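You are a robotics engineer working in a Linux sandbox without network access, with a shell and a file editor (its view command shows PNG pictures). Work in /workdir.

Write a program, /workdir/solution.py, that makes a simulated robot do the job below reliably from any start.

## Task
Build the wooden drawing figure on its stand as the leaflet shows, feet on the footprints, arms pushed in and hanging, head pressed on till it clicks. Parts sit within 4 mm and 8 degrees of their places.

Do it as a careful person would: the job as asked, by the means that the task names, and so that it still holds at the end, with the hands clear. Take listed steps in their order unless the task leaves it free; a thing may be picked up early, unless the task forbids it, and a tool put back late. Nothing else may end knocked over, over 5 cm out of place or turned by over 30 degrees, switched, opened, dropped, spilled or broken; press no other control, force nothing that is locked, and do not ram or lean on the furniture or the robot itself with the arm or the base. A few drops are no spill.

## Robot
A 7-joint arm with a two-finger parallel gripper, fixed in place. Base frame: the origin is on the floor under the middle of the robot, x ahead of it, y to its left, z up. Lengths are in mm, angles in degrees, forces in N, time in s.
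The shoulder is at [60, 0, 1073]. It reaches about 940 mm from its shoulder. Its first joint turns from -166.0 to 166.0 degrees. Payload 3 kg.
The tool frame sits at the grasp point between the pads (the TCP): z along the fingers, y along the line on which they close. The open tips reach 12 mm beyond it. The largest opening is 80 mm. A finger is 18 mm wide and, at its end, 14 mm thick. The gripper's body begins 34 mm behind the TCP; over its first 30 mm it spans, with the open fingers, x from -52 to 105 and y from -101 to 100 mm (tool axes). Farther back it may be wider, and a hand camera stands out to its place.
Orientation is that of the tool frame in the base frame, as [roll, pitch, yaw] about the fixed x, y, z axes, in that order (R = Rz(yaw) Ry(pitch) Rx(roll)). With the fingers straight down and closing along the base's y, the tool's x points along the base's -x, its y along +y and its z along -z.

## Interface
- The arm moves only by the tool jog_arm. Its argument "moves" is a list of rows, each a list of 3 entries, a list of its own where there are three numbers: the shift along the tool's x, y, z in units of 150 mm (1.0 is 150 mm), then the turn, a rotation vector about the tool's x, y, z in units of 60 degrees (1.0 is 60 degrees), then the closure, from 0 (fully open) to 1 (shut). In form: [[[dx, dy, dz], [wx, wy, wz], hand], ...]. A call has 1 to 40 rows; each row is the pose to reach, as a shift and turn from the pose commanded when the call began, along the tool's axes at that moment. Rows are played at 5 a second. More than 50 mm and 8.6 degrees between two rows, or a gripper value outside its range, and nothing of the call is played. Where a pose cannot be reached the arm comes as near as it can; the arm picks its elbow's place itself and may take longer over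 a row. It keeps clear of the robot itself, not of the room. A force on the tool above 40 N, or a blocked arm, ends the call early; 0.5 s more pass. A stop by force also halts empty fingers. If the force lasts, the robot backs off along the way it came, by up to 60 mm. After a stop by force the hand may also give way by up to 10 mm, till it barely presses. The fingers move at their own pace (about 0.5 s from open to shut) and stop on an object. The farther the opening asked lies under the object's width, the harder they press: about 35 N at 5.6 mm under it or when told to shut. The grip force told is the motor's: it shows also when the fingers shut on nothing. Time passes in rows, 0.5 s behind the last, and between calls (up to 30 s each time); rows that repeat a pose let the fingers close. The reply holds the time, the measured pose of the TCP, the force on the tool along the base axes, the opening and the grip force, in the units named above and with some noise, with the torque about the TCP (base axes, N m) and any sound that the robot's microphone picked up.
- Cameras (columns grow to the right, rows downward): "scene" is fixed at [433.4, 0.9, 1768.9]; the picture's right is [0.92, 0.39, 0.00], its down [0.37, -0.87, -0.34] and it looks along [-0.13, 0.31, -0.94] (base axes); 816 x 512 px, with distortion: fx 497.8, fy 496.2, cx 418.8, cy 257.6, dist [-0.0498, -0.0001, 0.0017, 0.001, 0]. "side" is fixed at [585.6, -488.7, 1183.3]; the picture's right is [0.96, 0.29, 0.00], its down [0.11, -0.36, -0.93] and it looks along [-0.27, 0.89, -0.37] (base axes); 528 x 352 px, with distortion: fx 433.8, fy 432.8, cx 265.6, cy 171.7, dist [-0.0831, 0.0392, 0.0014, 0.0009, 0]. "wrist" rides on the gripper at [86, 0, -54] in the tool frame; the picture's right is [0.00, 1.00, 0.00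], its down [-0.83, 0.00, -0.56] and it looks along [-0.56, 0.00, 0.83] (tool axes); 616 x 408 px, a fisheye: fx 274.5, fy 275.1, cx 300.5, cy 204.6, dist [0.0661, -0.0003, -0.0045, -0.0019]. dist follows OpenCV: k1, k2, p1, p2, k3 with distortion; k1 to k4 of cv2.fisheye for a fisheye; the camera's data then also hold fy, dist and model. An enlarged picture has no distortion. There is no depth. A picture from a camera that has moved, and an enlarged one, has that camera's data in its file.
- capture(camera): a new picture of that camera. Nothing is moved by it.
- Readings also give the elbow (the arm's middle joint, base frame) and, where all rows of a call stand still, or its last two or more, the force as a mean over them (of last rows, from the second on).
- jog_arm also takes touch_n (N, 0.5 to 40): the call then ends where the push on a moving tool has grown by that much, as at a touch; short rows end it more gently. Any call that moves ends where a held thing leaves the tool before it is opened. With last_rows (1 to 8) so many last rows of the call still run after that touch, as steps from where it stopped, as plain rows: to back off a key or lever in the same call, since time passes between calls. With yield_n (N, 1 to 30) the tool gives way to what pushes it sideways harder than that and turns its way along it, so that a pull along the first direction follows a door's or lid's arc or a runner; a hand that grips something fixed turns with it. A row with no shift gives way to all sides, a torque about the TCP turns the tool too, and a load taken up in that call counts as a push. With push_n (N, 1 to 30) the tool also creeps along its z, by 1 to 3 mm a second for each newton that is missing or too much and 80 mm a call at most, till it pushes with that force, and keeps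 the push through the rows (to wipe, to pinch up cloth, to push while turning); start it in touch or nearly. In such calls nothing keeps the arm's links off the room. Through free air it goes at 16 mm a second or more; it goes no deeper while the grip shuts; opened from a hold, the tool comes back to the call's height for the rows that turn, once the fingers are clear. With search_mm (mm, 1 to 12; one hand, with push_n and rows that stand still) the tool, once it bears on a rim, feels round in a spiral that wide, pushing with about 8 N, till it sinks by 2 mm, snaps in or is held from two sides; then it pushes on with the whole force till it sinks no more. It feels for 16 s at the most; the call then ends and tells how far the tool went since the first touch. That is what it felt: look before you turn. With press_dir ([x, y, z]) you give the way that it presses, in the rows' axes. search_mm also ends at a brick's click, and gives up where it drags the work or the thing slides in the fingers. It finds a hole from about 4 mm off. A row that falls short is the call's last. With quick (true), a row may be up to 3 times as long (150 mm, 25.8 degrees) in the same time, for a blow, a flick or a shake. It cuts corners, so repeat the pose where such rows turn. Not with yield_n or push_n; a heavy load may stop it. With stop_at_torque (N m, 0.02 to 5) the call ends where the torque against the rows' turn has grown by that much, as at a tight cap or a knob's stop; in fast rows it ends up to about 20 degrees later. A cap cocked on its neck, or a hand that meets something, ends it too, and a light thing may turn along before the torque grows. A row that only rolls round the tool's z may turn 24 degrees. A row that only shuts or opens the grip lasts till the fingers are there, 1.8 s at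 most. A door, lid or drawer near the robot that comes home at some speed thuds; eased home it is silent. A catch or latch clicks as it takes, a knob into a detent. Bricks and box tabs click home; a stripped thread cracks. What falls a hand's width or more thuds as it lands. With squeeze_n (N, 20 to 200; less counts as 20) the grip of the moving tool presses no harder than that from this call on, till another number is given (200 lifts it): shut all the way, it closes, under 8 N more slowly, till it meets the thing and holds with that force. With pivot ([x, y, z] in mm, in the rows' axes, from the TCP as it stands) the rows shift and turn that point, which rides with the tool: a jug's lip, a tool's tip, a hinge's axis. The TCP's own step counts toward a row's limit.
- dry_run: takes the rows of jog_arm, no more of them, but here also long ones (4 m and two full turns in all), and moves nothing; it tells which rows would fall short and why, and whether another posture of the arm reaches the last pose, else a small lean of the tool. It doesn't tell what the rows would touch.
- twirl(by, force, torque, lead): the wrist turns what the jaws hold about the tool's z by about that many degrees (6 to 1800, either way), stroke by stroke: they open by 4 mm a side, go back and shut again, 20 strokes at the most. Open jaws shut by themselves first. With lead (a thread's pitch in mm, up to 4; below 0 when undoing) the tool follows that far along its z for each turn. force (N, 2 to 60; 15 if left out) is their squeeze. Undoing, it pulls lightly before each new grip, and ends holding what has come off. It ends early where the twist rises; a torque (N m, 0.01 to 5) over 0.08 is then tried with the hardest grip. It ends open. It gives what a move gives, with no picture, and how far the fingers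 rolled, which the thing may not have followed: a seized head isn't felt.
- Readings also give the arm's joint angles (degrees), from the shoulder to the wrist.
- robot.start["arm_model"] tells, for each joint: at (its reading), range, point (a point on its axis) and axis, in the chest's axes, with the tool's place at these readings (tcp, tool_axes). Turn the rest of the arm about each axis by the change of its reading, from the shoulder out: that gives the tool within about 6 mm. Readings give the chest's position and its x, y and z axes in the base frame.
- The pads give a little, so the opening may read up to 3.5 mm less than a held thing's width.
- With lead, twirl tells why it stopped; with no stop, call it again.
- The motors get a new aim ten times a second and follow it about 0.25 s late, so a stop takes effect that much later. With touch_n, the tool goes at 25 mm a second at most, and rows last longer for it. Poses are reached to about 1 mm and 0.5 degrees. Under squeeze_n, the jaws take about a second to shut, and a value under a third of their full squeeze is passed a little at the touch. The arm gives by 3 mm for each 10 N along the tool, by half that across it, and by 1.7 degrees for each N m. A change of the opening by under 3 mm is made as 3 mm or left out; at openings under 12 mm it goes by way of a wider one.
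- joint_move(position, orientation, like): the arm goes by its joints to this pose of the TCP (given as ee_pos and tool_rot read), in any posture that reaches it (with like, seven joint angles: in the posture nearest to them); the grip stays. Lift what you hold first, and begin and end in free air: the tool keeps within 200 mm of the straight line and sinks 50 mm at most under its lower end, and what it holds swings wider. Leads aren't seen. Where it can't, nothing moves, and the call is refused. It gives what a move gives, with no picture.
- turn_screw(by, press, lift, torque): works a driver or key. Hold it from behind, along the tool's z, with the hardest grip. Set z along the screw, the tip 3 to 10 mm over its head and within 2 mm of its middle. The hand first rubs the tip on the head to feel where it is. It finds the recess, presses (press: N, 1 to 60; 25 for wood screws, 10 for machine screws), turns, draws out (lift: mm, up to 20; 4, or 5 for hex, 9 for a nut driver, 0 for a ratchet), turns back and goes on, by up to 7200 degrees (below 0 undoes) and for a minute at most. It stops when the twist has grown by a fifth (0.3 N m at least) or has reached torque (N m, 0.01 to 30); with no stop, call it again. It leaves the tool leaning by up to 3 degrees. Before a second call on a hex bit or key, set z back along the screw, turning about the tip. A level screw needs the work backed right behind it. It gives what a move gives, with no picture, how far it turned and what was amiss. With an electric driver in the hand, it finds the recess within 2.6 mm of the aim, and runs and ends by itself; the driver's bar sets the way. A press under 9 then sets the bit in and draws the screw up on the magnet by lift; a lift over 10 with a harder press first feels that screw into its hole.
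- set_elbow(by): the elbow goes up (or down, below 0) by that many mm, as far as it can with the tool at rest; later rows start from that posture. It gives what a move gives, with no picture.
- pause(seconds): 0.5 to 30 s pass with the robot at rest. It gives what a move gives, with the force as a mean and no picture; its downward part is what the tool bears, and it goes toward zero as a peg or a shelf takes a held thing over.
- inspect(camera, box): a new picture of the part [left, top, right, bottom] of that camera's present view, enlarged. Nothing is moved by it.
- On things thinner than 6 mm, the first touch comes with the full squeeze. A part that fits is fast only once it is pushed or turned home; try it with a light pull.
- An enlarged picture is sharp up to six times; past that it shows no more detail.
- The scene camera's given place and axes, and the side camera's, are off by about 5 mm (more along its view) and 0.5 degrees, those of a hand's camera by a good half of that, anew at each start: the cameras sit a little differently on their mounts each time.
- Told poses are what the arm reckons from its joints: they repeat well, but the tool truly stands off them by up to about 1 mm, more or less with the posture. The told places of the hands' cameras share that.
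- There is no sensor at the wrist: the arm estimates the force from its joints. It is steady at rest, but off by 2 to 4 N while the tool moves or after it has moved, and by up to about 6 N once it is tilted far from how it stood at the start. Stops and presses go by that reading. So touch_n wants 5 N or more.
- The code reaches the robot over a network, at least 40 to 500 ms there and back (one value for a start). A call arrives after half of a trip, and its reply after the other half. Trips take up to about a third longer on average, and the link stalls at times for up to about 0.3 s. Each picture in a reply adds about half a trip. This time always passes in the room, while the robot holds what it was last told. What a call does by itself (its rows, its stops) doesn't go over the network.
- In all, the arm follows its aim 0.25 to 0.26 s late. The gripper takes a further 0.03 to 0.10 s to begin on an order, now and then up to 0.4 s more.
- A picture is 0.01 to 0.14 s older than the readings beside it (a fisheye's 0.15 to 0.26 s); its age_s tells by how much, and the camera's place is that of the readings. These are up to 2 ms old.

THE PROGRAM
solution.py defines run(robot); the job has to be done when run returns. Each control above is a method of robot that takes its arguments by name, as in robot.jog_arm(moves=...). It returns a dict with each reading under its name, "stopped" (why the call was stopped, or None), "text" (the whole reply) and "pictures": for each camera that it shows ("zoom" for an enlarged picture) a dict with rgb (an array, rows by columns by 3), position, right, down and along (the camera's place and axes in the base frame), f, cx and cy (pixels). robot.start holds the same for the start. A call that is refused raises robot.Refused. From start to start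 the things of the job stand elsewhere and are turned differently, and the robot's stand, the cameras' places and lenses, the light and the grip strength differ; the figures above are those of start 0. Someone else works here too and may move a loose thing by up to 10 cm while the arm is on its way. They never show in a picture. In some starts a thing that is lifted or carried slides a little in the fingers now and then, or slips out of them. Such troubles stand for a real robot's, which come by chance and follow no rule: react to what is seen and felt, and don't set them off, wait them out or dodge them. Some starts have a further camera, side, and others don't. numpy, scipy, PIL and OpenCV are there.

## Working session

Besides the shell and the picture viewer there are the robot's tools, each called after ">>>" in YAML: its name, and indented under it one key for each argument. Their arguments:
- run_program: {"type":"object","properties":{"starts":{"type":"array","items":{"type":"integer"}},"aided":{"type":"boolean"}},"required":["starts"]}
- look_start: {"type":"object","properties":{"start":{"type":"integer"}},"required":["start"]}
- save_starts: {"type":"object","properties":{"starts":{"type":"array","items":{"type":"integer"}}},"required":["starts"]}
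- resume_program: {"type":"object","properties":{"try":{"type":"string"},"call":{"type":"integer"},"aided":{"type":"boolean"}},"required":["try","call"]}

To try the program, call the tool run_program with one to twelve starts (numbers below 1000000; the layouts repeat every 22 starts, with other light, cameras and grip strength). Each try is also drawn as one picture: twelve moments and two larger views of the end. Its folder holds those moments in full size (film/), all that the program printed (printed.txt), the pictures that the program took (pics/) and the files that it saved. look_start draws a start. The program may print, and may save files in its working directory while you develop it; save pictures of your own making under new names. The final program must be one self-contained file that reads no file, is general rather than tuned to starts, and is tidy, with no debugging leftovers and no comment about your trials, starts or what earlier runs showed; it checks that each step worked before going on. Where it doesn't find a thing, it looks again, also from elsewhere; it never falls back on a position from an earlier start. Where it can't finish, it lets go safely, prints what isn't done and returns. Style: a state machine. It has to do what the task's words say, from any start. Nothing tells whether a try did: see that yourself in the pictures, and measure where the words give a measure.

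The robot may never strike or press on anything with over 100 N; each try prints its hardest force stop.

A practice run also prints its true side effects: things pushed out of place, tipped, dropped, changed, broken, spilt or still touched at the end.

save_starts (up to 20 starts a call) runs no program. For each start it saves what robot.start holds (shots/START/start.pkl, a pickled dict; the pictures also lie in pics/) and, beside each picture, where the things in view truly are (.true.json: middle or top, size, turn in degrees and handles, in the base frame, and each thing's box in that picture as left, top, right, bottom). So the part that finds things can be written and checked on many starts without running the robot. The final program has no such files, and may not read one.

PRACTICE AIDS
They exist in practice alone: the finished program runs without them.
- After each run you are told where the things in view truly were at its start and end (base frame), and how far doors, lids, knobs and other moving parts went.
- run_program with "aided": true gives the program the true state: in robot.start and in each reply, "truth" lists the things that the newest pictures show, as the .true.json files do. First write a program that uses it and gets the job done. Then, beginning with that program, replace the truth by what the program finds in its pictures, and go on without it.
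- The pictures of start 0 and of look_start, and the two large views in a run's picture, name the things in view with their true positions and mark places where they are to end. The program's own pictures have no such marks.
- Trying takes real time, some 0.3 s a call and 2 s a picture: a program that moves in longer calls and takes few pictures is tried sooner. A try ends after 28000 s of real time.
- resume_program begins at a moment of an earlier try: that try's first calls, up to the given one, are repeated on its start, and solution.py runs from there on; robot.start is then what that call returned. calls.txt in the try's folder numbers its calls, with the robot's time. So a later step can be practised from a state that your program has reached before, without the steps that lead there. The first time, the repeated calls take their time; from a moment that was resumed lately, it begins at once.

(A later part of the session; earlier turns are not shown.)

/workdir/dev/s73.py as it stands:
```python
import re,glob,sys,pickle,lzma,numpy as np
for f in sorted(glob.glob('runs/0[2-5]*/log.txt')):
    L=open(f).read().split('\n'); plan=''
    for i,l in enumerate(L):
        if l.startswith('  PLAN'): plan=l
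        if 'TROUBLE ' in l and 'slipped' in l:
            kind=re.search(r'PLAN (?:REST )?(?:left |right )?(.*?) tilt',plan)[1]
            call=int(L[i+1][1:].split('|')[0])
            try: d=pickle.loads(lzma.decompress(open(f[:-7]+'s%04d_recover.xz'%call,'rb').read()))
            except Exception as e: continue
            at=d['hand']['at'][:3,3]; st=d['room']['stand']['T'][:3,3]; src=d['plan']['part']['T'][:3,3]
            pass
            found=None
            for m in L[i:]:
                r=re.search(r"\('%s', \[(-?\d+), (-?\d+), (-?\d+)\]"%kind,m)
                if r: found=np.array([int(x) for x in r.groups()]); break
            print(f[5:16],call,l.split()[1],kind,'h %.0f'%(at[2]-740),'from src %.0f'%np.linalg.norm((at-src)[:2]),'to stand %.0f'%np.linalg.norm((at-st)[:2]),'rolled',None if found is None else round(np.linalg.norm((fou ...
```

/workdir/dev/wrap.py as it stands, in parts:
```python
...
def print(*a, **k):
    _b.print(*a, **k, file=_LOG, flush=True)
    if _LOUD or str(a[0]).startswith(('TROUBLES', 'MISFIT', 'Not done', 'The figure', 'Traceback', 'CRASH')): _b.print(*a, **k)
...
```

>>> run_program:
  starts: [42,43,72,81]

```text
start 42: the program ran to its end; ended at 3028 s after 1908 calls; force stops 0; side effects: none; picture: runs/061_start42/film.png
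truly, at the start (base frame, mm): figure stand middle [460.0, 446.0, 761.0], turned -41.0 degrees; wooden lower leg middle [70.0, 761.0, 799.0], turned -74.0 degrees; wooden thigh middle [312.0, 760.0, 791.0], turned 83.0 degrees; wooden arm middle [723.0, 244.0, 754.0], turned -141.0 degrees; wooden lower leg middle [218.0, 674.0, 799.0], turned 72.0 degrees; wooden thigh middle [260.0, 517.0, 752.0], turned 44.0 degrees; wooden arm middle [627.0, 251.0, 756.0], turned -27.0 degrees; wooden hip block middle [600.0, 323.0, 784.0], turned -48.0 degrees; wooden waist ball middle [135.0, 833.0, 755.0], turned 149.0 degrees; wooden chest block middle [696.0, 164.0, 786.0], turned 159.0 degrees; wooden head middle [771.0, 284.0, 762.0], turned 156.0 degrees; body parts board middle [640.0, 288.0, 820.0], turned -42.0 degrees
truly, at the end (base frame, mm): figure stand middle [460.0, 446.0, 761.0], turned -41.0 degrees; wooden lower leg middle [439.0, 448.0, 812.0], turned -41.0 degrees; wooden thigh middle [447.0, 457.0, 888.0], turned -74.0 degrees; wooden arm middle [485.0, 426.0, 954.0], turned 140.0 degrees; wooden lower leg middle [464.0, 426.0, 812.0], turned -42.0 degrees; wooden thigh middle [472.0, 434.0, 888.0], turned 170.0 degrees; wooden arm middle [435.0, 467.0, 954.0], turned -40.0 degrees; wooden hip block middle [460.0, 446.0, 952.0], turned 138.0 degrees; wooden waist ball middle [460.0, 446.0, 960.0], turned -170.0 degrees; wooden chest block middle [460.0, 445.0, 1006.0], turned -40.0 degrees; wooden head middle [460.0, 445.0, 1057.0], turned -160.0 degrees
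TROUBLES ['2 find_stand: the stand is not in sight', '247 carry: the part slipped out of the fingers', '326 check_hold: the thigh sits otherwise in the jaws than planned', '382 approach: the thigh is not where it was', '442 approach: the thigh is not where it was', '479 check: the left thigh is not to be seen in its place', '587 approach: the thigh is not where it was', '709 set_on: the left thigh has slid in the jaws', '741 check_hold: the thigh sits otherwise in the jaws than planned', '753 align: the lower leg is not where it was', '881 carry: the part slipped out of the fingers', '941 carry: the part slipped out of the fingers', '1008 carry: the part slipped out of the fingers', '1190 approach: the waist ball is not where it was', '1222 carry: the part slipped out of the fingers', '1469 check: the head is not to be seen in its place']
MISFIT {'left lower leg': [-0.1, -0.7], 'right lower leg': [-0.1, -0.3], 'right thigh': [0.3, 0.0], 'left thigh': [0.4, 0.0], 'hip block': [-0.6, 0.5], 'waist ball': [0.1, 0.0], 'chest block': [0.7, 1.1], 'head': [-0.2, 0.0], 'right arm': [1.9, 0.1], 'left arm': [-0.1, 0.8]}
The figure is built.

start 43: the program ran to its end; ended at 2114 s after 1204 calls; force stops 0; side effects: none; picture: runs/061_start43/film.png
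truly, at the start (base frame, mm): figure stand middle [363.0, 394.0, 761.0], turned -30.0 degrees; wooden lower leg middle [127.0, 754.0, 799.0], turned -81.0 degrees; wooden thigh middle [241.0, 695.0, 791.0], turned 169.0 degrees; wooden arm middle [646.0, 235.0, 756.0], turned 165.0 degrees; wooden lower leg middle [91.0, 524.0, 799.0], turned 141.0 degrees; wooden thigh middle [60.0, 695.0, 791.0], turned 75.0 degrees; wooden arm middle [571.0, 181.0, 756.0], turned 163.0 degrees; wooden hip block middle [489.0, 238.0, 784.0], turned -87.0 degrees; wooden waist ball middle [17.0, 567.0, 758.0], turned 162.0 degrees; wooden chest block middle [705.0, 198.0, 786.0], turned -111.0 degrees; wooden head middle [661.0, 143.0, 762.0], turned 120.0 degrees; drawing figure leaflet middle [570.0, 615.0, 873.0], turned -46.0 degrees; body parts board middle [566.0, 196.0, 820.0], turned -39.0 degrees
truly, at the end (base frame, mm): figure stand middle [363.0, 394.0, 761.0], turned -30.0 degrees; wooden lower leg middle [342.0, 392.0, 812.0], turned -30.0 degrees; wooden thigh middle [378.0, 386.0, 888.0], turned 170.0 degrees; wooden arm middle [333.0, 410.0, 954.0], turned -31.0 degrees; wooden lower leg middle [371.0, 376.0, 812.0], turned -31.0 degrees; wooden thigh middle [348.0, 403.0, 888.0], turned -108.0 degrees; wooden arm middle [390.0, 378.0, 954.0], turned 149.0 degrees; wooden hip block middle [363.0, 394.0, 952.0], turned -31.0 degrees; wooden waist ball middle [363.0, 394.0, 960.0], turned -109.0 degrees; wooden chest block middle [363.0, 394.0, 1006.0], turned -31.0 degrees; wooden head middle [363.0, 394.0, 1057.0], turned 10.0 degrees; drawing figure leaflet middle [570.0, 615.0, 873.0], turned -46.0 degrees; leg parts board middle [140.0, 642.0, 749.0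], turned -45.0 degrees
TROUBLES ['2 find_stand: the stand is not in sight', '323 carry: the part slipped out of the fingers', '392 carry: the part slipped out of the fingers', '864 check_hold: the arm sits otherwise in the jaws than planned', '1005 take: the part slipped out of the fingers', '1129 check_hold: the arm sits otherwise in the jaws than planned']
MISFIT {'right lower leg': [-0.5, 0.3], 'left lower leg': [-0.6, -1.1], 'right thigh': [0.3, 0.0], 'left thigh': [1.2, 0.0], 'hip block': [-0.9, -1.9], 'waist ball': [0.3, 0.0], 'chest block': [0.7, -1.2], 'head': [-0.5, 0.0], 'left arm': [-0.8, 0.2], 'right arm': [2.1, 1.7]}
The figure is built.

start 72: the program ran to its end; ended at 1339 s after 874 calls; force stops 0; side effects: none; picture: runs/061_start72/film.png
truly, at the start (base frame, mm): figure stand middle [410.0, 378.0, 761.0], turned -38.0 degrees; wooden lower leg middle [267.0, 687.0, 799.0], turned 117.0 degrees; wooden thigh middle [202.0, 662.0, 791.0], turned -61.0 degrees; wooden arm middle [698.0, 114.0, 754.0], turned -28.0 degrees; wooden lower leg middle [12.0, 575.0, 799.0], turned -3.0 degrees; wooden thigh middle [194.0, 721.0, 791.0], turned -31.0 degrees; wooden arm middle [661.0, 242.0, 752.0], turned 128.0 degrees; wooden hip block middle [463.0, 182.0, 784.0], turned -33.0 degrees; wooden waist ball middle [122.0, 730.0, 758.0], turned -98.0 degrees; wooden chest block middle [737.0, 196.0, 786.0], turned -21.0 degrees; wooden head middle [624.0, 114.0, 762.0], turned 159.0 degrees; drawing figure leaflet middle [514.0, 670.0, 873.0], turned -44.0 degrees; leg parts board middle [140.0, 642.0, 749.0], turned -45.0 degrees
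truly, at the end (base frame, mm): figure stand middle [410.0, 378.0, 761.0], turned -38.0 degrees; wooden lower leg middle [415.0, 358.0, 812.0], turned -39.0 degrees; wooden thigh middle [423.0, 367.0, 888.0], turned -83.0 degrees; wooden arm middle [385.0, 398.0, 954.0], turned -38.0 degrees; wooden lower leg middle [389.0, 379.0, 812.0], turned -38.0 degrees; wooden thigh middle [396.0, 389.0, 888.0], turned -68.0 degrees; wooden arm middle [434.0, 359.0, 954.0], turned 141.0 degrees; wooden hip block middle [410.0, 378.0, 952.0], turned 141.0 degrees; wooden waist ball middle [410.0, 378.0, 960.0], turned -167.0 degrees; wooden chest block middle [409.0, 378.0, 1006.0], turned -38.0 degrees; wooden head middle [409.0, 378.0, 1057.0], turned -28.0 degrees; body parts board middle [576.0, 191.0, 820.0], turned -48.0 degrees
TROUBLES []
MISFIT {'left lower leg': [-0.2, -1.6], 'right lower leg': [-0.0, -0.6], 'right thigh': [1.2, 0.0], 'left thigh': [0.8, 0.0], 'hip block': [-0.7, 0.1], 'waist ball': [0.0, 0.0], 'chest block': [0.6, 0.4], 'head': [-0.4, 0.0], 'left arm': [-0.6, -0.2], 'right arm': [-0.8, 0.1]}
The figure is built.

start 81: the program ran to its end; ended at 1358 s after 931 calls; force stops 0; side effects: none; picture: runs/061_start81/film.png
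truly, at the start (base frame, mm): figure stand middle [355.0, 459.0, 761.0], turned -64.0 degrees; wooden lower leg middle [146.0, 552.0, 799.0], turned -115.0 degrees; wooden thigh middle [3.0, 820.0, 752.0], turned -135.0 degrees; wooden arm middle [541.0, 286.0, 756.0], turned 170.0 degrees; wooden lower leg middle [130.0, 778.0, 799.0], turned -119.0 degrees; wooden thigh middle [88.0, 676.0, 791.0], turned 139.0 degrees; wooden arm middle [643.0, 160.0, 755.0], turned 38.0 degrees; wooden hip block middle [597.0, 256.0, 784.0], turned -154.0 degrees; wooden waist ball middle [35.0, 594.0, 755.0], turned -72.0 degrees; wooden chest block middle [719.0, 243.0, 786.0], turned -163.0 degrees; wooden head middle [578.0, 165.0, 762.0], turned 116.0 degrees
truly, at the end (base frame, mm): figure stand middle [355.0, 459.0, 761.0], turned -64.0 degrees; wooden lower leg middle [337.0, 468.0, 812.0], turned -63.0 degrees; wooden thigh middle [363.0, 443.0, 888.0], turned -169.0 degrees; wooden arm middle [369.0, 431.0, 954.0], turned 117.0 degrees; wooden lower leg middle [352.0, 438.0, 812.0], turned -63.0 degrees; wooden thigh middle [348.0, 474.0, 888.0], turned -1.0 degrees; wooden arm middle [342.0, 486.0, 954.0], turned -64.0 degrees; wooden hip block middle [355.0, 459.0, 952.0], turned -63.0 degrees; wooden waist ball middle [355.0, 458.0, 960.0], turned -9.0 degrees; wooden chest block middle [355.0, 459.0, 1006.0], turned -63.0 degrees; wooden head middle [356.0, 459.0, 1057.0], turned -23.0 degrees; drawing figure leaflet middle [605.0, 654.0, 873.0], turned -46.0 degrees; body parts board middle [582.0, 270.0, 820.0], turned -50.0 degrees
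TROUBLES ['2 find_stand: the stand is not in sight', '312 set_on: the left thigh has slid in the jaws']
MISFIT {'right lower leg': [0.6, 0.6], 'left lower leg': [0.4, 0.1], 'right thigh': [0.9, 0.0], 'left thigh': [0.5, 0.0], 'hip block': [-1.1, -0.3], 'waist ball': [-0.3, 0.0], 'chest block': [0.6, 0.3], 'head': [-0.3, 0.0], 'left arm': [-1.3, 0.2], 'right arm': [-1.4, 0.1]}
The figure is built.
```

```bash
cd /workdir; sed -i "s#runs/0\[2-5\]\*#runs/061*#" dev/s73.py; python dev/s73.py; for s in 42 43 72 81; do tail -4 runs/061_start$s/log.txt | grep -o "^\[.*\]" | head -1; grep "^\[" runs/061_start$s/log.txt | tail -1; done; grep -h drift runs/061*/log.txt | wc -l;  grep -h "drift False" runs/061*/log.txt | wc -l; grep -h "drift False" runs/061*/log.txt | python -c "
import sys,re,numpy as np
R=[]
for l in sys.stdin:
    a=re.findall(r'\[(.*?)\]',l); R.append((np.abs([float(x) for x in a[0].split()]).max(),np.abs([int(x) for x in a[1].split(',')]).max(),l.strip()))
print(np.histogram([r[1] for r in R],[0,6,10,15,20,30,50,200])[0])
for r in sorted(R,key=lambda r:-r[1])[:8]+sorted(R,key=lambda r:-r[0])[:5]: print(r[2])"
```

```text
061_start42 247 carry: thigh h 200 from src 138 to stand 222 rolled 43
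061_start42 881 carry: thigh h 70 from src 55 to stand 178 rolled 31
061_start42 941 carry: thigh h 158 from src 40 to stand 208 rolled 70
061_start42 1008 carry: thigh h 191 from src 68 to stand 199 rolled 22
061_start42 1222 carry: waist ball h 202 from src 12 to stand 510 rolled 151
061_start43 323 carry: thigh h 323 from src 158 to stand 175 rolled 51
061_start43 392 carry: thigh h 145 from src 48 to stand 188 rolled 12
061_start43 1005 take: arm h 156 from src 91 to stand 341 rolled 32
[1907|3024s|2432]
[1907|3024s|2432] finish
[1204|2112s|1754]
[1204|2112s|1754] finish
[873|1335s|1241]
[873|1335s|1241] finish
[930|1355s|1288]
[930|1355s|1288] finish
350
122
[ 0 75 43  2  2  0  0]
drift False 6 [ 0.4 -0.2  0.2] [21, -1, -21, 0, -6, 0, 5]
drift False 6 [-0.2  0.  -0.2] [-5, 0, 2, 3, 17, 0, -20]
drift False 6 [0.3 0.3 0. ] [19, 6, -19, 0, 12, 1, -9]
drift False 6 [-0.5 -0.4  0.1] [-18, 0, 17, 0, 1, 0, -2]
drift False 6 [-0.5  0.5 -0.5] [-6, 7, 4, 0, 14, -1, -9]
drift False 6 [ 0.4  0.2 -0.1] [14, -1, -12, -1, -5, 4, 3]
drift False 6 [-0.6 -0.2 -0.7] [-13, 0, 12, 0, 0, 0, 0]
drift False 6 [ 0.7 -0.9  0.4] [13, 0, -13, 0, -5, 0, 3]
drift False 6 [ 0.6 -0.   1.8] [8, 0, -9, 0, 5, 0, -4]
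drift False 6 [-1.6  0.2 -0.2] [10, 0, -10, 0, 2, 2, -1]
drift False 6 [-0.8 -1.3  0.2] [-9, 0, 10, 0, -2, 0, 1]
drift False 6 [ 0.   1.2 -0.8] [-6, 1, 9, 0, -6, -2, 3]
drift False 6 [ 1.2  0.4 -0.2] [-7, 1, 10, 0, -6, -3, 3]
```

```bash
cd /workdir; grep -v "drift\|built \|sights\|leanfit\|hover" runs/061_start42/log.txt | awk '/^\[2[0-9][0-9]\|/{p=1} p' | cut -c1-175 | grep -v "^\[.*\(choose\|reach_in\|release\|survey\)" | head -150
```

```text
[208|306s|271] set_on
    press 7 -> h 0.1 F [0.4, 1.7, 0.6] gap 19.6
[215|318s|279] check
  PLAN right thigh tilt 0 cost 0.00 | z 57.5 open 25/41 tw 0 | pick lean 0 | place lean 0 from -140 cam - spin 120 | exit [ 0.  0. 50.]
[229|339s|300] approach
    loose thigh       n1 sup 0.98/41 d [ 0.6 -0.  -0. ] [ 0.   0.  -0.1]
    loose thigh       n2 sup 0.97/272 d [-0.2  0.5 -0.2] [ 0.   0.1 -3.1]
[242|369s|316] take
[244|372s|318] carry
      heard thud call 247
      stopped stopped in row 13: the held thing left the tool; the commanded pose is now the measured one [-1.3, 1.8, 0.3]
  TROUBLE carry: the part slipped out of the fingers
[247|381s|326] recover
[248|382s|326] find_figure
[262|401s|340] check
    parts [('thigh', [442, 637, 753], 85), ('thigh', [250, 528, 755], 95)] strays 432
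  PLAN right thigh tilt 85 cost 1.95 | z 44.9 open 26/42 tw 0 | pick lean 15 | place lean 70 from 31 cam down spin 30 | exit [ 0.  0. 60.]
[293|444s|379] approach
    loose thigh       n1 sup 0.99/74 d [ 0.7 -0.1 -0. ] [0.  0.  0.2]
    loose thigh       n2 sup 0.95/314 d [-0.5  0.4 -0.6] [0.9 1.  0. ]
[307|477s|398] take
[309|480s|402] carry
[324|527s|445] check_hold
    held  thigh       sup 0.79/251 d [-0.4 -0.5 -0.8] [1.8 7.7 1. ] gap 23.4
  TROUBLE check_hold: the thigh sits otherwise in the jaws than planned
[326|528s|448] recover
[327|531s|450] replan
  PLAN right thigh tilt 86 cost 2.25 | z 44.4 open 26/42 tw 0 | pick lean 9 | place lean 78 from -12 cam down spin 345 | exit 
[327|531s|450] carry
[331|542s|459] check_hold
    held  thigh       sup 0.82/272 d [ 0.   0.5 -0.7] [ 1.7  2.3 -0.1] gap 23.4
[334|544s|462] align
    held  thigh       sup 0.82/275 d [-0.2 -0.4 -0.1] [-3.5 -0.  -0.7] gap 23.4
[349|560s|479] set_on
    press 7 -> h -0.1 F [-2.8, -2.1, -2.0] gap 23.4
[356|571s|489] check
  PLAN left thigh tilt 95 cost 1.23 | z 45.8 open 26/42 tw 0 | pick lean 35 | place lean 60 from 3 cam down spin 0 | exit [ 0.  0. 50.]
[373|595s|504] approach
    loose thigh       n1 sup 0.53/75 d [-1.8  1.  -0. ] [0.  0.  1.4]
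    loose thigh       n2 sup 0.46/305 d [ 1.9 -0.9 -3.1] [-0.1 -0.1 -1.4]
  TROUBLE approach: the thigh is not where it was
[382|611s|516] recover
    parts [] strays 1079
[407|644s|539] search
    parts [('hip block', [600, 323, 783], 0), ('arm', [627, 252, 757], 87), ('thigh', [250, 528, 756], 96)] strays 1713
  PLAN left thigh tilt 96 cost 1.96 | z 43.0 open 26/42 tw 0 | pick lean 6 | place lean 90 from -18 cam up spin 345 | exit [ 0.  0. 50.]
[433|681s|568] approach
    loose thigh       n1 sup 0.44/68 d [-1.3  0.9 -0. ] [ 0.  0. -1.]
  TROUBLE approach: the thigh is not where it was
[442|698s|577] recover
    parts [] strays 5361
[464|727s|598] search
[464|727s|598] check
  TROUBLE check: the left thigh is not to be seen in its place
[479|750s|614] recover
[480|752s|614] find_figure
[494|771s|627] check
    parts [('hip block', [600, 323, 783], 0), ('arm', [627, 252, 758], 87), ('thigh', [250, 527, 756], 95)] strays 6106
  PLAN left thigh tilt 95 cost 1.94 | z 43.0 open 26/42 tw 0 | pick lean 5 | place lean 90 from -29 cam down spin 330 | exit [ 0.  0. 50.]
[526|811s|660] approach
    loose thigh       n1 sup 0.57/70 d [-0.2  0.8 -0. ] [ 0.  -0.  -1.4]
    strays seen
    parts [] strays 5255
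[554|851s|691] search
    parts [('waist ball', [135, 832, 755], 18), ('thigh', [250, 528, 755], 90)] strays 0
  PLAN left thigh tilt 90 cost 1.80 | z 43.0 open 26/42 tw 0 | pick lean 0 | place lean 90 from -27 cam down spin 330 | exit [ 0.  0. 50.]
[580|889s|715] approach
    loose thigh       n1 sup 0.57/68 d [-0.2  0.4 -0. ] [-0.  -0.  -0.6]
    strays seen
    loose thigh       n2 sup 0.35/311 d [ 0.9 -1.2 -0.5] [-0.1 -0.1  0.3]
  TROUBLE approach: the thigh is not where it was
[587|902s|722] recover
    parts [] strays 1239
[613|938s|747] search
    parts [('hip block', [600, 323, 783], 0), ('chest block', [696, 165, 785], 0), ('head', [770, 285, 762], 80), ('arm', [627, 252, 756], 87), ('arm', [724, 245, 755], 88)] s
[640|977s|773] search
    parts [('waist ball', [135, 833, 755], 18), ('thigh', [250, 528, 755], 93)] strays 0
  PLAN left thigh tilt 93 cost 2.18 | z 45.8 open 26/42 tw 0 | pick lean 33 | place lean 60 from 2 cam down spin 0 | exit [ 0.  0. 50.]
[666|1014s|798] approach
    loose thigh       n1 sup 0.57/75 d [-1.   0.7 -0. ] [0.  0.  0.4]
    loose thigh       n2 sup 0.50/304 d [ 1.3 -1.3 -3.2] [-0.1 -0.2  0.5]
[677|1034s|811] take
[679|1036s|813] carry
[687|1060s|832] check_hold
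    held  thigh       sup 0.54/216 d [ 1.2 -0.7 -1.3] [-0.3  2.4 -0.2] gap 22.4
[690|1063s|837] align
    held  thigh       sup 0.51/215 d [-0.6  0.2  0.3] [1.3 4.6 0.1] gap 22.6
[701|1074s|854] set_on
    press 7 -> h 16.6 F [-1.7, -3.4, -2.1] gap 22.4
    held  thigh       sup 0.53/189 d [18.5 -0.2 10. ] [  0.1 -42.6  -0.1] gap 22.4
  TROUBLE set_on: the left thigh has slid in the jaws
[709|1083s|866] recover
[712|1089s|871] find_figure
[736|1159s|935] replan
  PLAN left thigh tilt 93 cost 2.51 | z 62.6 open 26/42 tw 0 | pick lean 69 | place lean 24 from -40 cam down spin 315 | exit 
[736|1159s|935] carry
[739|1171s|946] check_hold
    held  thigh       sup 0.63/144 d [-10.4   0.2 -15.7] [-0.3 13.3  0.2] gap 22.4
  TROUBLE check_hold: the thigh sits otherwise in the jaws than planned
[741|1172s|949] recover
[742|1175s|950] replan
  PLAN left thigh tilt 93 cost 2.85 | z 43.8 open 26/42 tw 0 | pick lean 55 | place lean 37 from 4 cam down spin 0 | exit 
[742|1175s|950] carry
[745|1184s|957] check_hold
    held  thigh       sup 0.62/147 d [ 2.9 -0.2 -3.6] [ 1.6 -7.2  1.5] gap 22.4
[748|1187s|961] align
  TROUBLE align: the lower leg is not where it was
[753|1192s|967] recover
[756|1196s|969] find_figure
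[776|1254s|1013] replan
  PLAN REST thigh tilt 93 cost 2.34 | z 42.1 open 26/42 tw 0 | pick lean 62 | place lean 30 from 108 cam down spin 0 | exit 
[776|1254s|1013] carry
[783|1280s|1031] check_hold
    held  thigh       sup 0.57/160 d [3.1 0.4 1.9] [-0.2  4.3 -0.4] gap 22.2
[786|1284s|1035] set_down
[791|1293s|1040] check
    parts [('thigh', [296, 514, 752], 87)] strays 477
  PLAN left lower leg tilt 0 cost 1.59 | z 75.1 open 21/37 tw 0 | pick lean 40 | place lean 40 from 9 cam down spin 0 | exit 
[833|1351s|1077] approach
[843|1372s|1090] take
[844|1374s|1091] set_right
    press 7 -> h 0.9 F [-1.2, -1.7, -1.7] gap 19.4
[849|1382s|1097] check
  PLAN left thigh tilt 87 cost 1.12 | z 54.8 open 25/41 tw 0 | pick lean 27 | place lean 60 from 3 cam down spin 15 | exit [ 0.  0. 50.]
[865|1404s|1111] approach
    loose thigh       n1 sup 0.95/75 d [-0.5  0.5 -0. ] [ 0.1 -0.  -0.6]
    loose thigh       n2 sup 0.98/314 d [ 0.2 -0.2 -0.3] [-0.  -0.   0.4]
[878|1427s|1123] take
[880|1430s|1126] carry
      stopped stopped in row 1: the held thing left the tool; the commanded pose is now the measured one [-1.9, 1.9, -0.7]
  TROUBLE carry: the part slipped out of the fingers
[881|1431s|1127] recover
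[882|1432s|1127] find_figure
[894|1447s|1138] check
    parts [('thigh', [275, 544, 752], 87)] strays 436
  PLAN left thigh tilt 87 cost 1.61 | z 29.9 open 24/40 tw 0 | pick lean 17 | place lean 70 from -26 cam down spin 330 | exit [ 0.  0. 50.]
[926|1487s|1167] approach
    loose thigh       n1 sup 1.00/73 d [-0.4  0.6 -0. ] [-0.   0.  -0.4]
    loose thigh       n2 sup 0.98/311 d [0.4 0.1 0.1] [-0.1  0.1 -0.1]
[938|1510s|1178] take
[940|1513s|1180] carry
      heard thud call 941
      stopped stopped in row 10: the held thing left the tool; the commanded pose is now the measured one [-0.9, 2.3, -0.9]
  TROUBLE carry: the part slipped out of the fingers
[941|1516s|1183] recover
[942|1518s|1184] find_figure
[954|1533s|1193] check
    parts [('thigh', [258, 474, 752], 87)] strays 4782
  PLAN left thigh tilt 87 cost 1.00 | z 54.8 open 25/41 tw 0 | pick lean 27 | place lean 60 from -4 cam down spin 0 | exit [ 0.  0. 50.]
[994|1589s|1228] approach
```

```bash
cd /workdir/runs/061_start42; ls f0[367]*thigh*.jpg | head -20; python -c "
import cv2,glob,numpy as np
a=cv2.imread(sorted(glob.glob('f067[0-9]_loose_thigh.jpg'))[-1]); b=cv2.imread(sorted(glob.glob('f068[0-9]_held_thigh.jpg'))[0]); cv2.imwrite('/tmp/v.png',np.hstack([a,b]))"; grep -v "drift\|sights\|leanfit\|hover" log.txt | awk '/^\[1[34][0-9][0-9]\|/{p=1} /^\[15[3-9][0-9]\|/{p=0} p' | grep -v "built .*\(leg\|thigh\|hip\|waist\)" | cut -c1-170 | tail -42
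```

```text
f0301_loose_thigh.jpg
f0304_loose_thigh.jpg
f0326_held_thigh.jpg
f0333_held_thigh.jpg
f0348_held_thigh.jpg
f0373_built_right_thigh.jpg
f0379_loose_thigh.jpg
f0382_loose_thigh.jpg
f0671_loose_thigh.jpg
f0674_loose_thigh.jpg
f0689_held_thigh.jpg
f0700_held_thigh.jpg
f0709_held_thigh.jpg
f0741_held_thigh.jpg
f0747_held_thigh.jpg
f0785_held_thigh.jpg
[1337|2141s|1657] survey
    parts [('chest block', [696, 165, 785], 0), ('arm', [627, 252, 756], 87), ('arm', [724, 245, 755], 88)] strays 279
[1362|2174s|1677] choose
  PLAN chest block tilt 0 cost 0.00 | z 49.5 open 37/53 tw 0 | pick lean 0 | place lean 0 from -140 cam - spin 0 | exit [ 0.  0. 50.]
[1362|2174s|1678] approach
    loose chest block n1 sup 0.93/59 d [-0.1 -0.  -0. ] [ 0.   0.  -0.9]
    strays seen
    loose chest block n2 sup 0.92/309 d [0.2 0.1 0.3] [ 0.   0.  -0.7]
[1370|2190s|1687] reach_in
[1373|2195s|1689] take
[1375|2198s|1693] carry
[1386|2243s|1731] check_hold
    held  chest block sup 1.00/213 d [-0.6 -0.4 -0.3] [-0.2 -0.  -0.4] gap 36.5
[1389|2246s|1735] align
    held  chest block sup 1.00/223 d [ 0.2 -0.2 -0.2] [ 0.  -0.3  0.1] gap 36.5
[1404|2259s|1749] set_on
    press 7 -> h 0.7 F [-0.2, 1.3, 0.8] gap 36.5
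[1408|2266s|1759] release
[1411|2271s|1763] check
    built chest block     n6 sup 0.98/513 vs drawn [0.1 0.1 0.5] [ 0.  -0.1  0. ]
[1425|2286s|1775] choose
[1425|2286s|1775] search
[1425|2286s|1775] survey
    parts [('arm', [627, 252, 757], 87)] strays 475
[1451|2322s|1799] choose
[1451|2322s|1799] search
[1451|2322s|1799] check
    built chest block     n6 sup 0.96/352 vs drawn [-0.1 -0.2  0.7] [ 0.1 -0.1 -0.2]
    built head            n6 sup 0.00/238 vs drawn [-0.   0.1  0.5] [ 0. -0.  0.]
  TROUBLE check: the head is not to be seen in its place
[1469|2345s|1817] recover
[1470|2348s|1818] find_figure
[1484|2367s|1829] check
    built chest block     n6 sup 0.99/366 vs drawn [0.  0.  0.8] [ 0.1 -0.1 -0.4]
    built head            n6 sup 0.01/232 vs drawn [1.6 1.3 0.3] [-0.  0.  0.]
[1497|2380s|1842] choose
[1497|2380s|1842] survey
    parts [('arm', [627, 252, 757], 87)] strays 473
[1518|2408s|1863] choose
[1518|2408s|1863] search
[1518|2408s|1863] survey
    parts [('head', [769, 287, 763], 80), ('arm', [627, 252, 756], 87), ('arm', [724, 245, 756], 88)] strays 0
```

View /tmp/v.png

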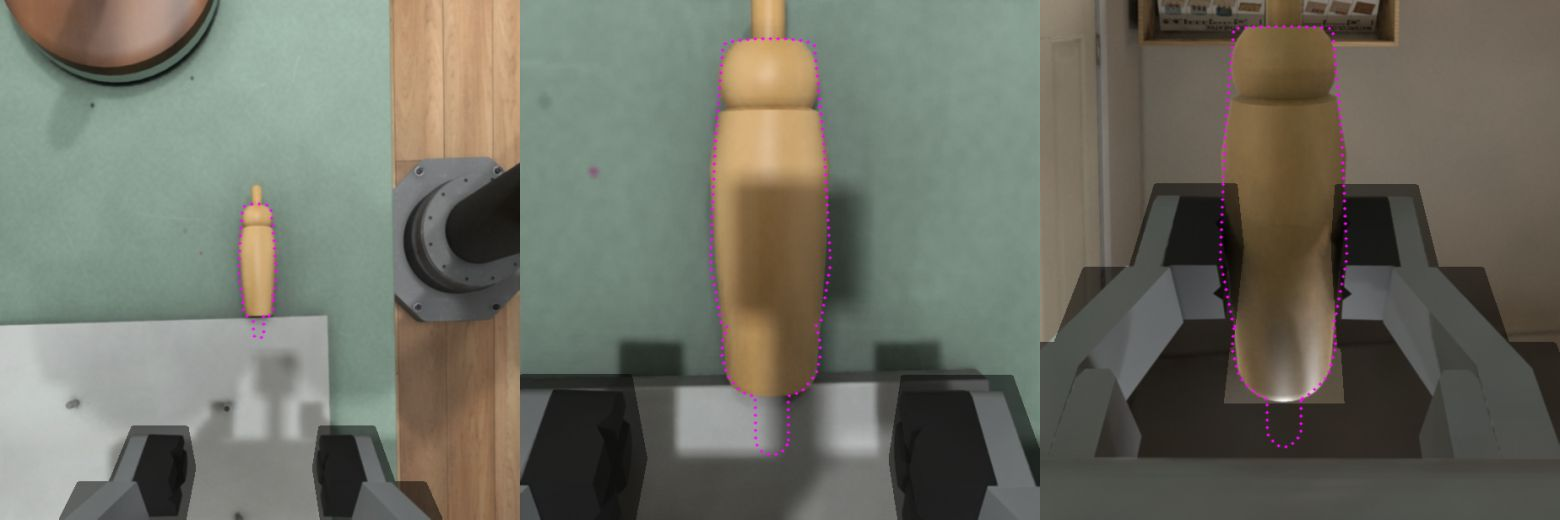

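```bash
cd /workdir; sed -n 120,264p src/d_find.py; sed -n 172,222p src/a_head.py
```

```text
        field = Field(views, centre, 900, 0, 8)
        self.corner, self.cell = field.cells[0], field.cell
        top = field.layer(green, table_height) > 0
        for thing in things:
            local = apply(invert(thing.T), np.column_stack([field.cells, np.zeros(len(top))]))
            top |= np.all(np.abs(local[:, :2]) < thing.shape.high[:2], 1)
        top = top.reshape(field.side, -1)
        self.plain = ndimage.distance_transform_edt(top) * self.cell
        top = ndimage.binary_fill_holes(ndimage.binary_closing(ndimage.binary_opening(top), iterations=3))
        self.inland = (ndimage.distance_transform_edt(top) - ndimage.distance_transform_edt(~top)) * self.cell

    def cells(self, points):
        index = np.rint((points[:, :2] - self.corner) / self.cell).astype(int)
        return tuple(np.clip(index, 0, len(self.inland) - 1).T)

    def depth(self, points):
        """How far within the table's edge points lie."""
        return self.inland[self.cells(points)]

    def smooth_round(self, points):
        """How far round points the top shows no seam or mark."""
        return self.plain[self.cells(points)]


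def parts_map(view, room):
    """Where a view shows the parts' wood; not a number where they would be hidden or like what is behind them."""
    likeness = wood(view.rgb)
    pixels = grid(*[np.arange(0, n, 4) + 1.5 for n in view.size[::-1]])[:, ::-1]
    beside = room.table.depth(view.on_plane(pixels, room.table_height)) < 10
    beside = cv2.resize(beside.reshape(-(-view.size[::-1] // 4)).astype(np.uint8), view.size, None, 0, 0, 0) > 0
    if (floor := beside & (likeness > 0.1)).any():
        _, redness, light = colour_traits(view.rgb)
        beside &= (redness > np.median(redness[floor]) - 0.035) | (light < np.median(light[floor]))
    woody = beside | view.silhouette(room.leaflet.pieces + room.stand.pieces, 3)
    woody |= view.silhouette([piece for part in room.built.values() for piece in part.pieces], 3)
    hiding = view.silhouette(room.hanger.pieces, 2) if room.hanger else False
    return np.where(view.covered | (woody & (likeness > 0.1)) | (hiding & (likeness < 0.5)), np.nan, likeness)


def resting_attitudes(kind, up, step, height):
    """The part at rest in this way on a top of this height, at all headings, with its middle over the origin."""
    shape = SHAPES[kind]
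    T = pose(R=axes(up, X if abs(unit(up)[0]) < 0.4 else Z).T)
    middle = apply(T, shape.middle)
    T = moved(T, [-middle[0], -middle[1], -apply(T, shape.corners)[:, 2].min()])
    return [heading_pose @ T for heading_pose in headings(height, step)]


def hiding_masks(views, thing, others):
    """For each view, where the hand or things nearer to the camera hide this thing."""
    masks = []
    for view in views:
        camera = view.T[:3, 3]
        nearer = [o for o in others if np.linalg.norm(o.middle - camera) < np.linalg.norm(thing.middle - camera)]
        masks.append(view.covered | view.silhouette([piece for o in nearer for piece in o.pieces], 2))
    return masks


def wood_share(views, thing):
    """How much of a part's silhouettes shows wood."""
    values = np.concatenate([view.colour_map(wood)[view.silhouette(thing.pieces)] for view in views])
    values = values[~np.isnan(values)]
    return values.mean() if len(values) else 0.0


def overlap(a, b):
    return np.mean(b.shape.distance(apply(invert(b.T) @ a.T, some(a.shape.inside, 150)))[0] < 0)


def settle(part, room):
    """Sets a part upright if it nearly is, and down on what lies under it."""
    if angle_between(part.T[:3, 2], Z) < (13 if part.kind == "waist ball" else 5):
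        part.T = pose(part.middle, axes(Z, part.T[:3, 0])) @ pose(-part.shape.middle)
    part.T = moved(part.T, -Z * np.clip(np.min(part.corners[:, 2] - room.ground(part.corners)), -3, 3))


def with_true_roll(views, room, part, hidden, trust):
    """A loose part's pose; an arm's is rolled about its length till its peg covers the most wood, if that gains more
    than the `trust` in the roll that it has."""
    if part.kind != "arm":
        return part.T
    rolls = np.arange(-180, 180, 5)
    poses = np.array([part.T @ turn(Z, roll) for roll in rolls])
    pegs = apply(poses, grid(np.arange(12, 27, 2), (-1.5, 1.5), (-1.5, 1.5)))
    merit = trust * (rolls == 0) - ramp((room.ground(pegs) - pegs[..., 2]).max(1), 3, 20)
    for view, mask in zip(views, hidden):
        body = view.silhouette(part.pieces[:1] + part.pieces[2:], 1)
        evidence = np.where(mask | body, 0, np.nan_to_num(view.colour_map(wood) - 0.4))
        merit += view.sample(evidence, view.project(pegs), 0).mean(1) / len(views)
    return poses[merit.argmax()]


def shows_strays(view, room):
    """Whether a view shows bright wood where no part is known to be."""
    mm = view.scale(view.on_plane(view.centre[None], room.table_height)[0])
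    known = view.silhouette([piece for part in room.loose for piece in part.pieces], round(5 * mm))
    bright = view.rgb[..., 0] > 0.62 * np.median(view.rgb[..., 1])
    strays = ndimage.binary_opening((parts_map(view, room) > 0.6) & bright & ~known, iterations=math.ceil(2.5 * mm))
    return strays.sum() > 120 * mm ** 2


def find_parts(views, room, centre, radius, wanted):
    """The loose parts round a place, at most so many of each kind as `wanted` lists, and the wood left unexplained.

    The room is carved down to the cells that are wood in all views. Each way of resting that fits there is moved
    onto the pictures' edges, and those that meet them best are kept.
    """
    for view in views:
        view.maps[wood] = parts_map(view, room)
    field = Field(views, centre, radius, 95, 3, strict=True)
    heights = room.table_height + np.arange(6, 130, 3)
    solid = np.array([field.layer(wood, z) > 0.2 for z in heights]) & (room.table.depth(field.cells) > -25)
    where = ndimage.binary_dilation(solid[:14].any(0).reshape(field.side, -1), iterations=2).ravel()
    hanger = [room.hanger] if room.hanger else []
    tops = {room.table_height, room.table_height + 9}
    if np.linalg.norm(room.stand.T[:2, 3] - centre[:2]) < radius:
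        tops.add(room.stand.T[2, 3])
    candidates = []
    for kind in set(wanted):
        shape = SHAPES[kind]
        probes = [(some(shape.inside, 50), wood, 0.65), (some(shape.around, 40), wood, -0.35)]
        for up, step in RESTING[kind]:
            attitudes = [T for top in tops for T in resting_attitudes(kind, up, step, top)]
            for T in field.search(probes, attitudes, where, 0.3, 5):
                part = Thing(kind, T)
                hidden = hiding_masks(views, part, hanger)
                fit = fit_pose(views, shape.pieces, T, doubt(5, 12), (7, 4, 2, 1), hidden=hidden, step=4)
                part.T = fit.T
                if fit.support > 0.4 and abs(np.min(part.corners[:, 2] - room.ground(part.corners))) < 6:
                    candidates.append((fit.support + wood_share(views, part), part))
    parts = []
    for quality, part in sorted(candidates, key=lambda c: -c[0]):
        room_left = sum(other.kind == part.kind for other in parts) < wanted.count(part.kind)
        if quality > 1.5 and room_left and all(max(overlap(part, o), overlap(o, part)) < 0.15 for o in parts):
            parts.append(part)
    for part in parts:
        hidden = hiding_masks(views, part, parts + hanger)
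        part.T = with_true_roll(views, room, part, hidden, 0.02)
        part.T = fit_pose(views, part.shape.pieces, part.T, doubt(3, 6), (2, 1), hidden=hidden, step=3).T
        settle(part, room)
    level, cell = np.nonzero(ndimage.binary_erosion(solid.reshape(len(solid), field.side, -1)).reshape(solid.shape))
    left = np.column_stack([field.cells[cell], heights[level]])
    for thing in parts + list(room.built.values()) + room.fixtures():
        left = left[cKDTree(thing.skin).query(left)[0] > 22]
    return parts, left
# A part's frame: the origin in the mouth of its hole, z up as built, toes towards -y. An arm's origin is in its
# shoulder ball, with the peg along x. The stand's origin is on its top, between the pins.

HALF_FOOT = np.array([[7.9, 10.6, 0], [10.1, -19.1, 0], [5.2, -34.6, 0], [6.5, 10.7, 11], [8.6, -6.4, 10.2],
                      [9.4, -20.8, 6.9], [5.5, -34.5, 4.9]])
SHAPES = {
    "lower leg": Shape(np.vstack([HALF_FOOT, HALF_FOOT * [-1, 1, 1]]),
                       lathe((10.5, 5), (13.1, 7.1), (16.7, 8), (19.1, 7.5), (21.2, 6.5)),
                       lathe((21.2, 6.7), (40, 8.85), (59.5, 10.5), (71, 9.3)),
                       lathe((70.5, 7.6), (72.4, 8.7), (77.8, 9.45), (81.2, 8.95), (83.9, 7.1)), peg(83.9, 100)),
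    "thigh": Shape(lathe((0, 9.3), (20, 11.2), (44.7, 12.5), (56.7, 10.5)),
                   lathe((56.7, 8.4), (60.3, 10.1), (63.6, 10.45), (67.7, 9.55), (70.8, 7.2)), peg(70.8, 84.9)),
    "hip block": Shape(lathe((0, 26.5), (3, 28.95), (11.1, 29.4), (24.1, 26.85), (31.6, 23.15), (33.8, 20.2))
                       * [1, 0.62, 1], peg(33.8, 70)),
    "waist ball": Shape(lathe((0, 14.65), (5, 16.55), (9, 17), (13, 16.55), (18, 14.55))),
    "chest block": Shape(lathe((0, 20.7), (19, 27), (40.2, 30.9), (53.5, 30.6), (58.6, 26), (62.8, 6.4))
                         * [1, 0.6, 1], peg(62, 73.8)),
    "head": Shape(lathe((0, 7.52), (11, 7.52)),
                  lathe((11, 7.55), (15, 11), (23.8, 14.15), (34, 15.5), (43, 14.3), (49.6, 10.45), (52.6, 4.8))),
    "arm": Shape(lathe(*[(11 * math.sin(a), 11 * math.cos(a)) for a in np.linspace(-1.4, 1.4, 11)]),
                 peg(8, 27)[:, [2, 0, 1]],
                 lathe((-8, 7.4), (-21.6, 8.3), (-56, 6.5)), lathe((-56, 6.4), (-67, 6.7), (-80, 6), (-108, 4.1)),
                 lathe((-108, 3, 4.5), (-117.3, 3.7, 8.7), (-128, 2.9, 6.4), (-132, 0.9, 2.2))),
    "stand": Shape(lathe((-22, 72), (0, 72)), *[lathe((0, 3), (20, 3), at=(x, 0, 0)) for x in (-17, 17)], cell=5),
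    "board": Shape(box((-130, -150, -9), (130, 150, 0)), cell=8),
    "hanger": Shape(box((-12, -12, 0), (12, 12, 128)), box((-30.5, -12, 128), (30.5, 12, 152)), cell=4),
    "leaflet": Shape(np.vstack([box((-210, 0, 0), (210, 4, 0)), box((-210, 189, 265), (210, 193, 265))]), cell=12),
}
FOOTPRINTS = [lathe((0, 12.1, 26.1), at=(x, -12, 0)) for x in (-17, 17)]
ROUND = ("thigh", "waist ball", "head")
# The ways a part can rest: what points up then, and the step in degrees at which its heading is tried.
RESTING = {
    "lower leg": [(Z, 15), ((1, 0.15, 0), 12), ((-1, 0.15, 0), 12), (-Y, 12)],
    "thigh": [(Z, 360), ((1, 0, -0.03), 12)],
    "hip block": [(Z, 15), (Y, 15)],
    "waist ball": [(Z, 360), ((0.5, 0, 0.87), 45), (X, 30)],
    "chest block": [(Z, 15), ((0, 1, 0.1), 15)],
    "head": [((0.97, 0, 0.22), 15), (Z, 360)],
    "arm": [((-0.25, 0.97, 0), 8), ((-0.25, -0.97, 0), 8), (X, 8), ((0.7, 0.7, 0), 8), ((0.7, -0.7, 0), 8)],
}
HANGER_ON_BOARD = shift(-20, 75)
BOARD_PINS = np.vstack([lathe((3, 3), (9, 3), at=(x, y, 0))[::10]
                        for x, y in ((-3, 14), (75, 23), (-8, -86), (71, -81))])


@dataclass
class Site:
    """Where a part may be gripped: a height on its axis and its width there. The jaws may have any heading round the
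    axis unless `spins` are given (at 0 they close along y), and are square to it unless `skew` says otherwise.
    The place lies `aside` of the axis along x."""
    height: float
```

```bash
cd /workdir; grep -c "inspect\|capture" runs/061_start42/calls.txt; ls runs/061_start42/pics/*.json | wc -l; ls runs/061_start42/pics/*.json | sed -n '1,12p' | xargs -n1 basename | tr '\n' ' '; grep "inspect\|capture" runs/061_start42/calls.txt | head -9 | tr '\n' ' '; grep -ln "def.*views\|def pic" dev/*.py | head; grep -n "def state" -A6 dev/t*.py | head -12; sed -n 1,30p src/c_vision.py | grep -n "class View" ; grep -n "class View" -A22 src/c_vision.py; grep -n "def search" -A24 src/d_find.py
```

```text
379
382
000_scene.json 000_side.json 000_wrist.json 002_scene.json 006_zoom.json 007_scene.json 010_zoom.json 014_zoom.json 017_zoom.json 021_zoom.json 027_zoom.json 032_zoom.json 2 1.7 s capture 6 6.1 s inspect 7 6.5 s capture 10 11.2 s inspect 13 15.2 s inspect 16 18.3 s inspect 19 21.6 s inspect 24 29.4 s inspect 28 34.1 s inspect dev/geo.py
dev/lib.py
dev/p2.py
dev/p5.py
dev/p6.py
dev/p7.py
dev/p8.py
dev/s19.py
dev/s2.py
dev/s21.py
67:class View:
68-    """A picture without distortion, with its camera's pose; `covered` marks where the hand is in the way."""
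69-
70-    def __init__(self, picture, gains):
71-        rgb, self.f = picture["rgb"], picture["f"]
72-        self.centre = np.array([picture["cx"], picture["cy"]], float)
73-        self.size = np.array(rgb.shape[1::-1])
74-        if any(picture.get("dist", ())):
75-            K = np.array([[self.f, 0, self.centre[0]], [0, picture["fy"], self.centre[1]], [0, 0, 1]])
76-            plain = np.array([[self.f, 0, self.centre[0]], [0, self.f, self.centre[1]], [0, 0, 1]])
77-            rgb = cv2.undistort(rgb, K, np.array(picture["dist"], float), None, plain)
78-        self.gains = white_balance(rgb, gains)
79-        self.rgb = cv2.GaussianBlur(balanced(rgb, self.gains), (0, 0), 0.8)
80-        self.told = self.T = camera_pose(picture)
81-        self.covered = np.zeros(rgb.shape[:2], bool)
82-        self.maps = {}
83-
84-    def colour_map(self, colour):
85-        """How much each pixel has this colour; not a number where it tells nothing."""
86-        if colour not in self.maps:
87-            self.maps[colour] = np.where(self.covered, np.nan, colour(self.rgb)).astype(np.float32)
88-        return self.maps[colour]
89-
38:    def search(self, probes, attitudes, where, least, count=1, apart=20):
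39-        """The best poses with a score of `least` or more, from the attitudes shifted onto the cells `where`."""
40-        places = np.flatnonzero(where & self.inner)
41-        scores = np.array([self.score(probes, T, places) for T in attitudes])
42-        found = []
43-        while len(found) < count and scores.size and scores.max() >= least:
44-            which, place = np.unravel_index(scores.argmax(), scores.shape)
45-            found.append(moved(attitudes[which], np.r_[self.cells[places[place]], 0]))
46-            alike = [np.trace(T[:3, :3].T @ attitudes[which][:3, :3]) > 1.5 or apart > 100 for T in attitudes]
47-            near = np.linalg.norm(self.cells[places] - self.cells[places[place]], axis=1) < apart
48-            scores[np.ix_(alike, near)] = -np.inf
49-        return found
50-
51-
52-def headings(height, step, span=360):
53-    return [shift(z=height) @ turn(Z, yaw) for yaw in np.arange(0, span, step)]
54-
55-
56-def standing_doubt(along, about):
57-    return doubt((along, along, 0.5), (0.05, 0.05, about))
58-
59-
60-def some(points, count):
61-    return points[np.random.default_rng(0).permutation(len(points))[:count]]
62-
```

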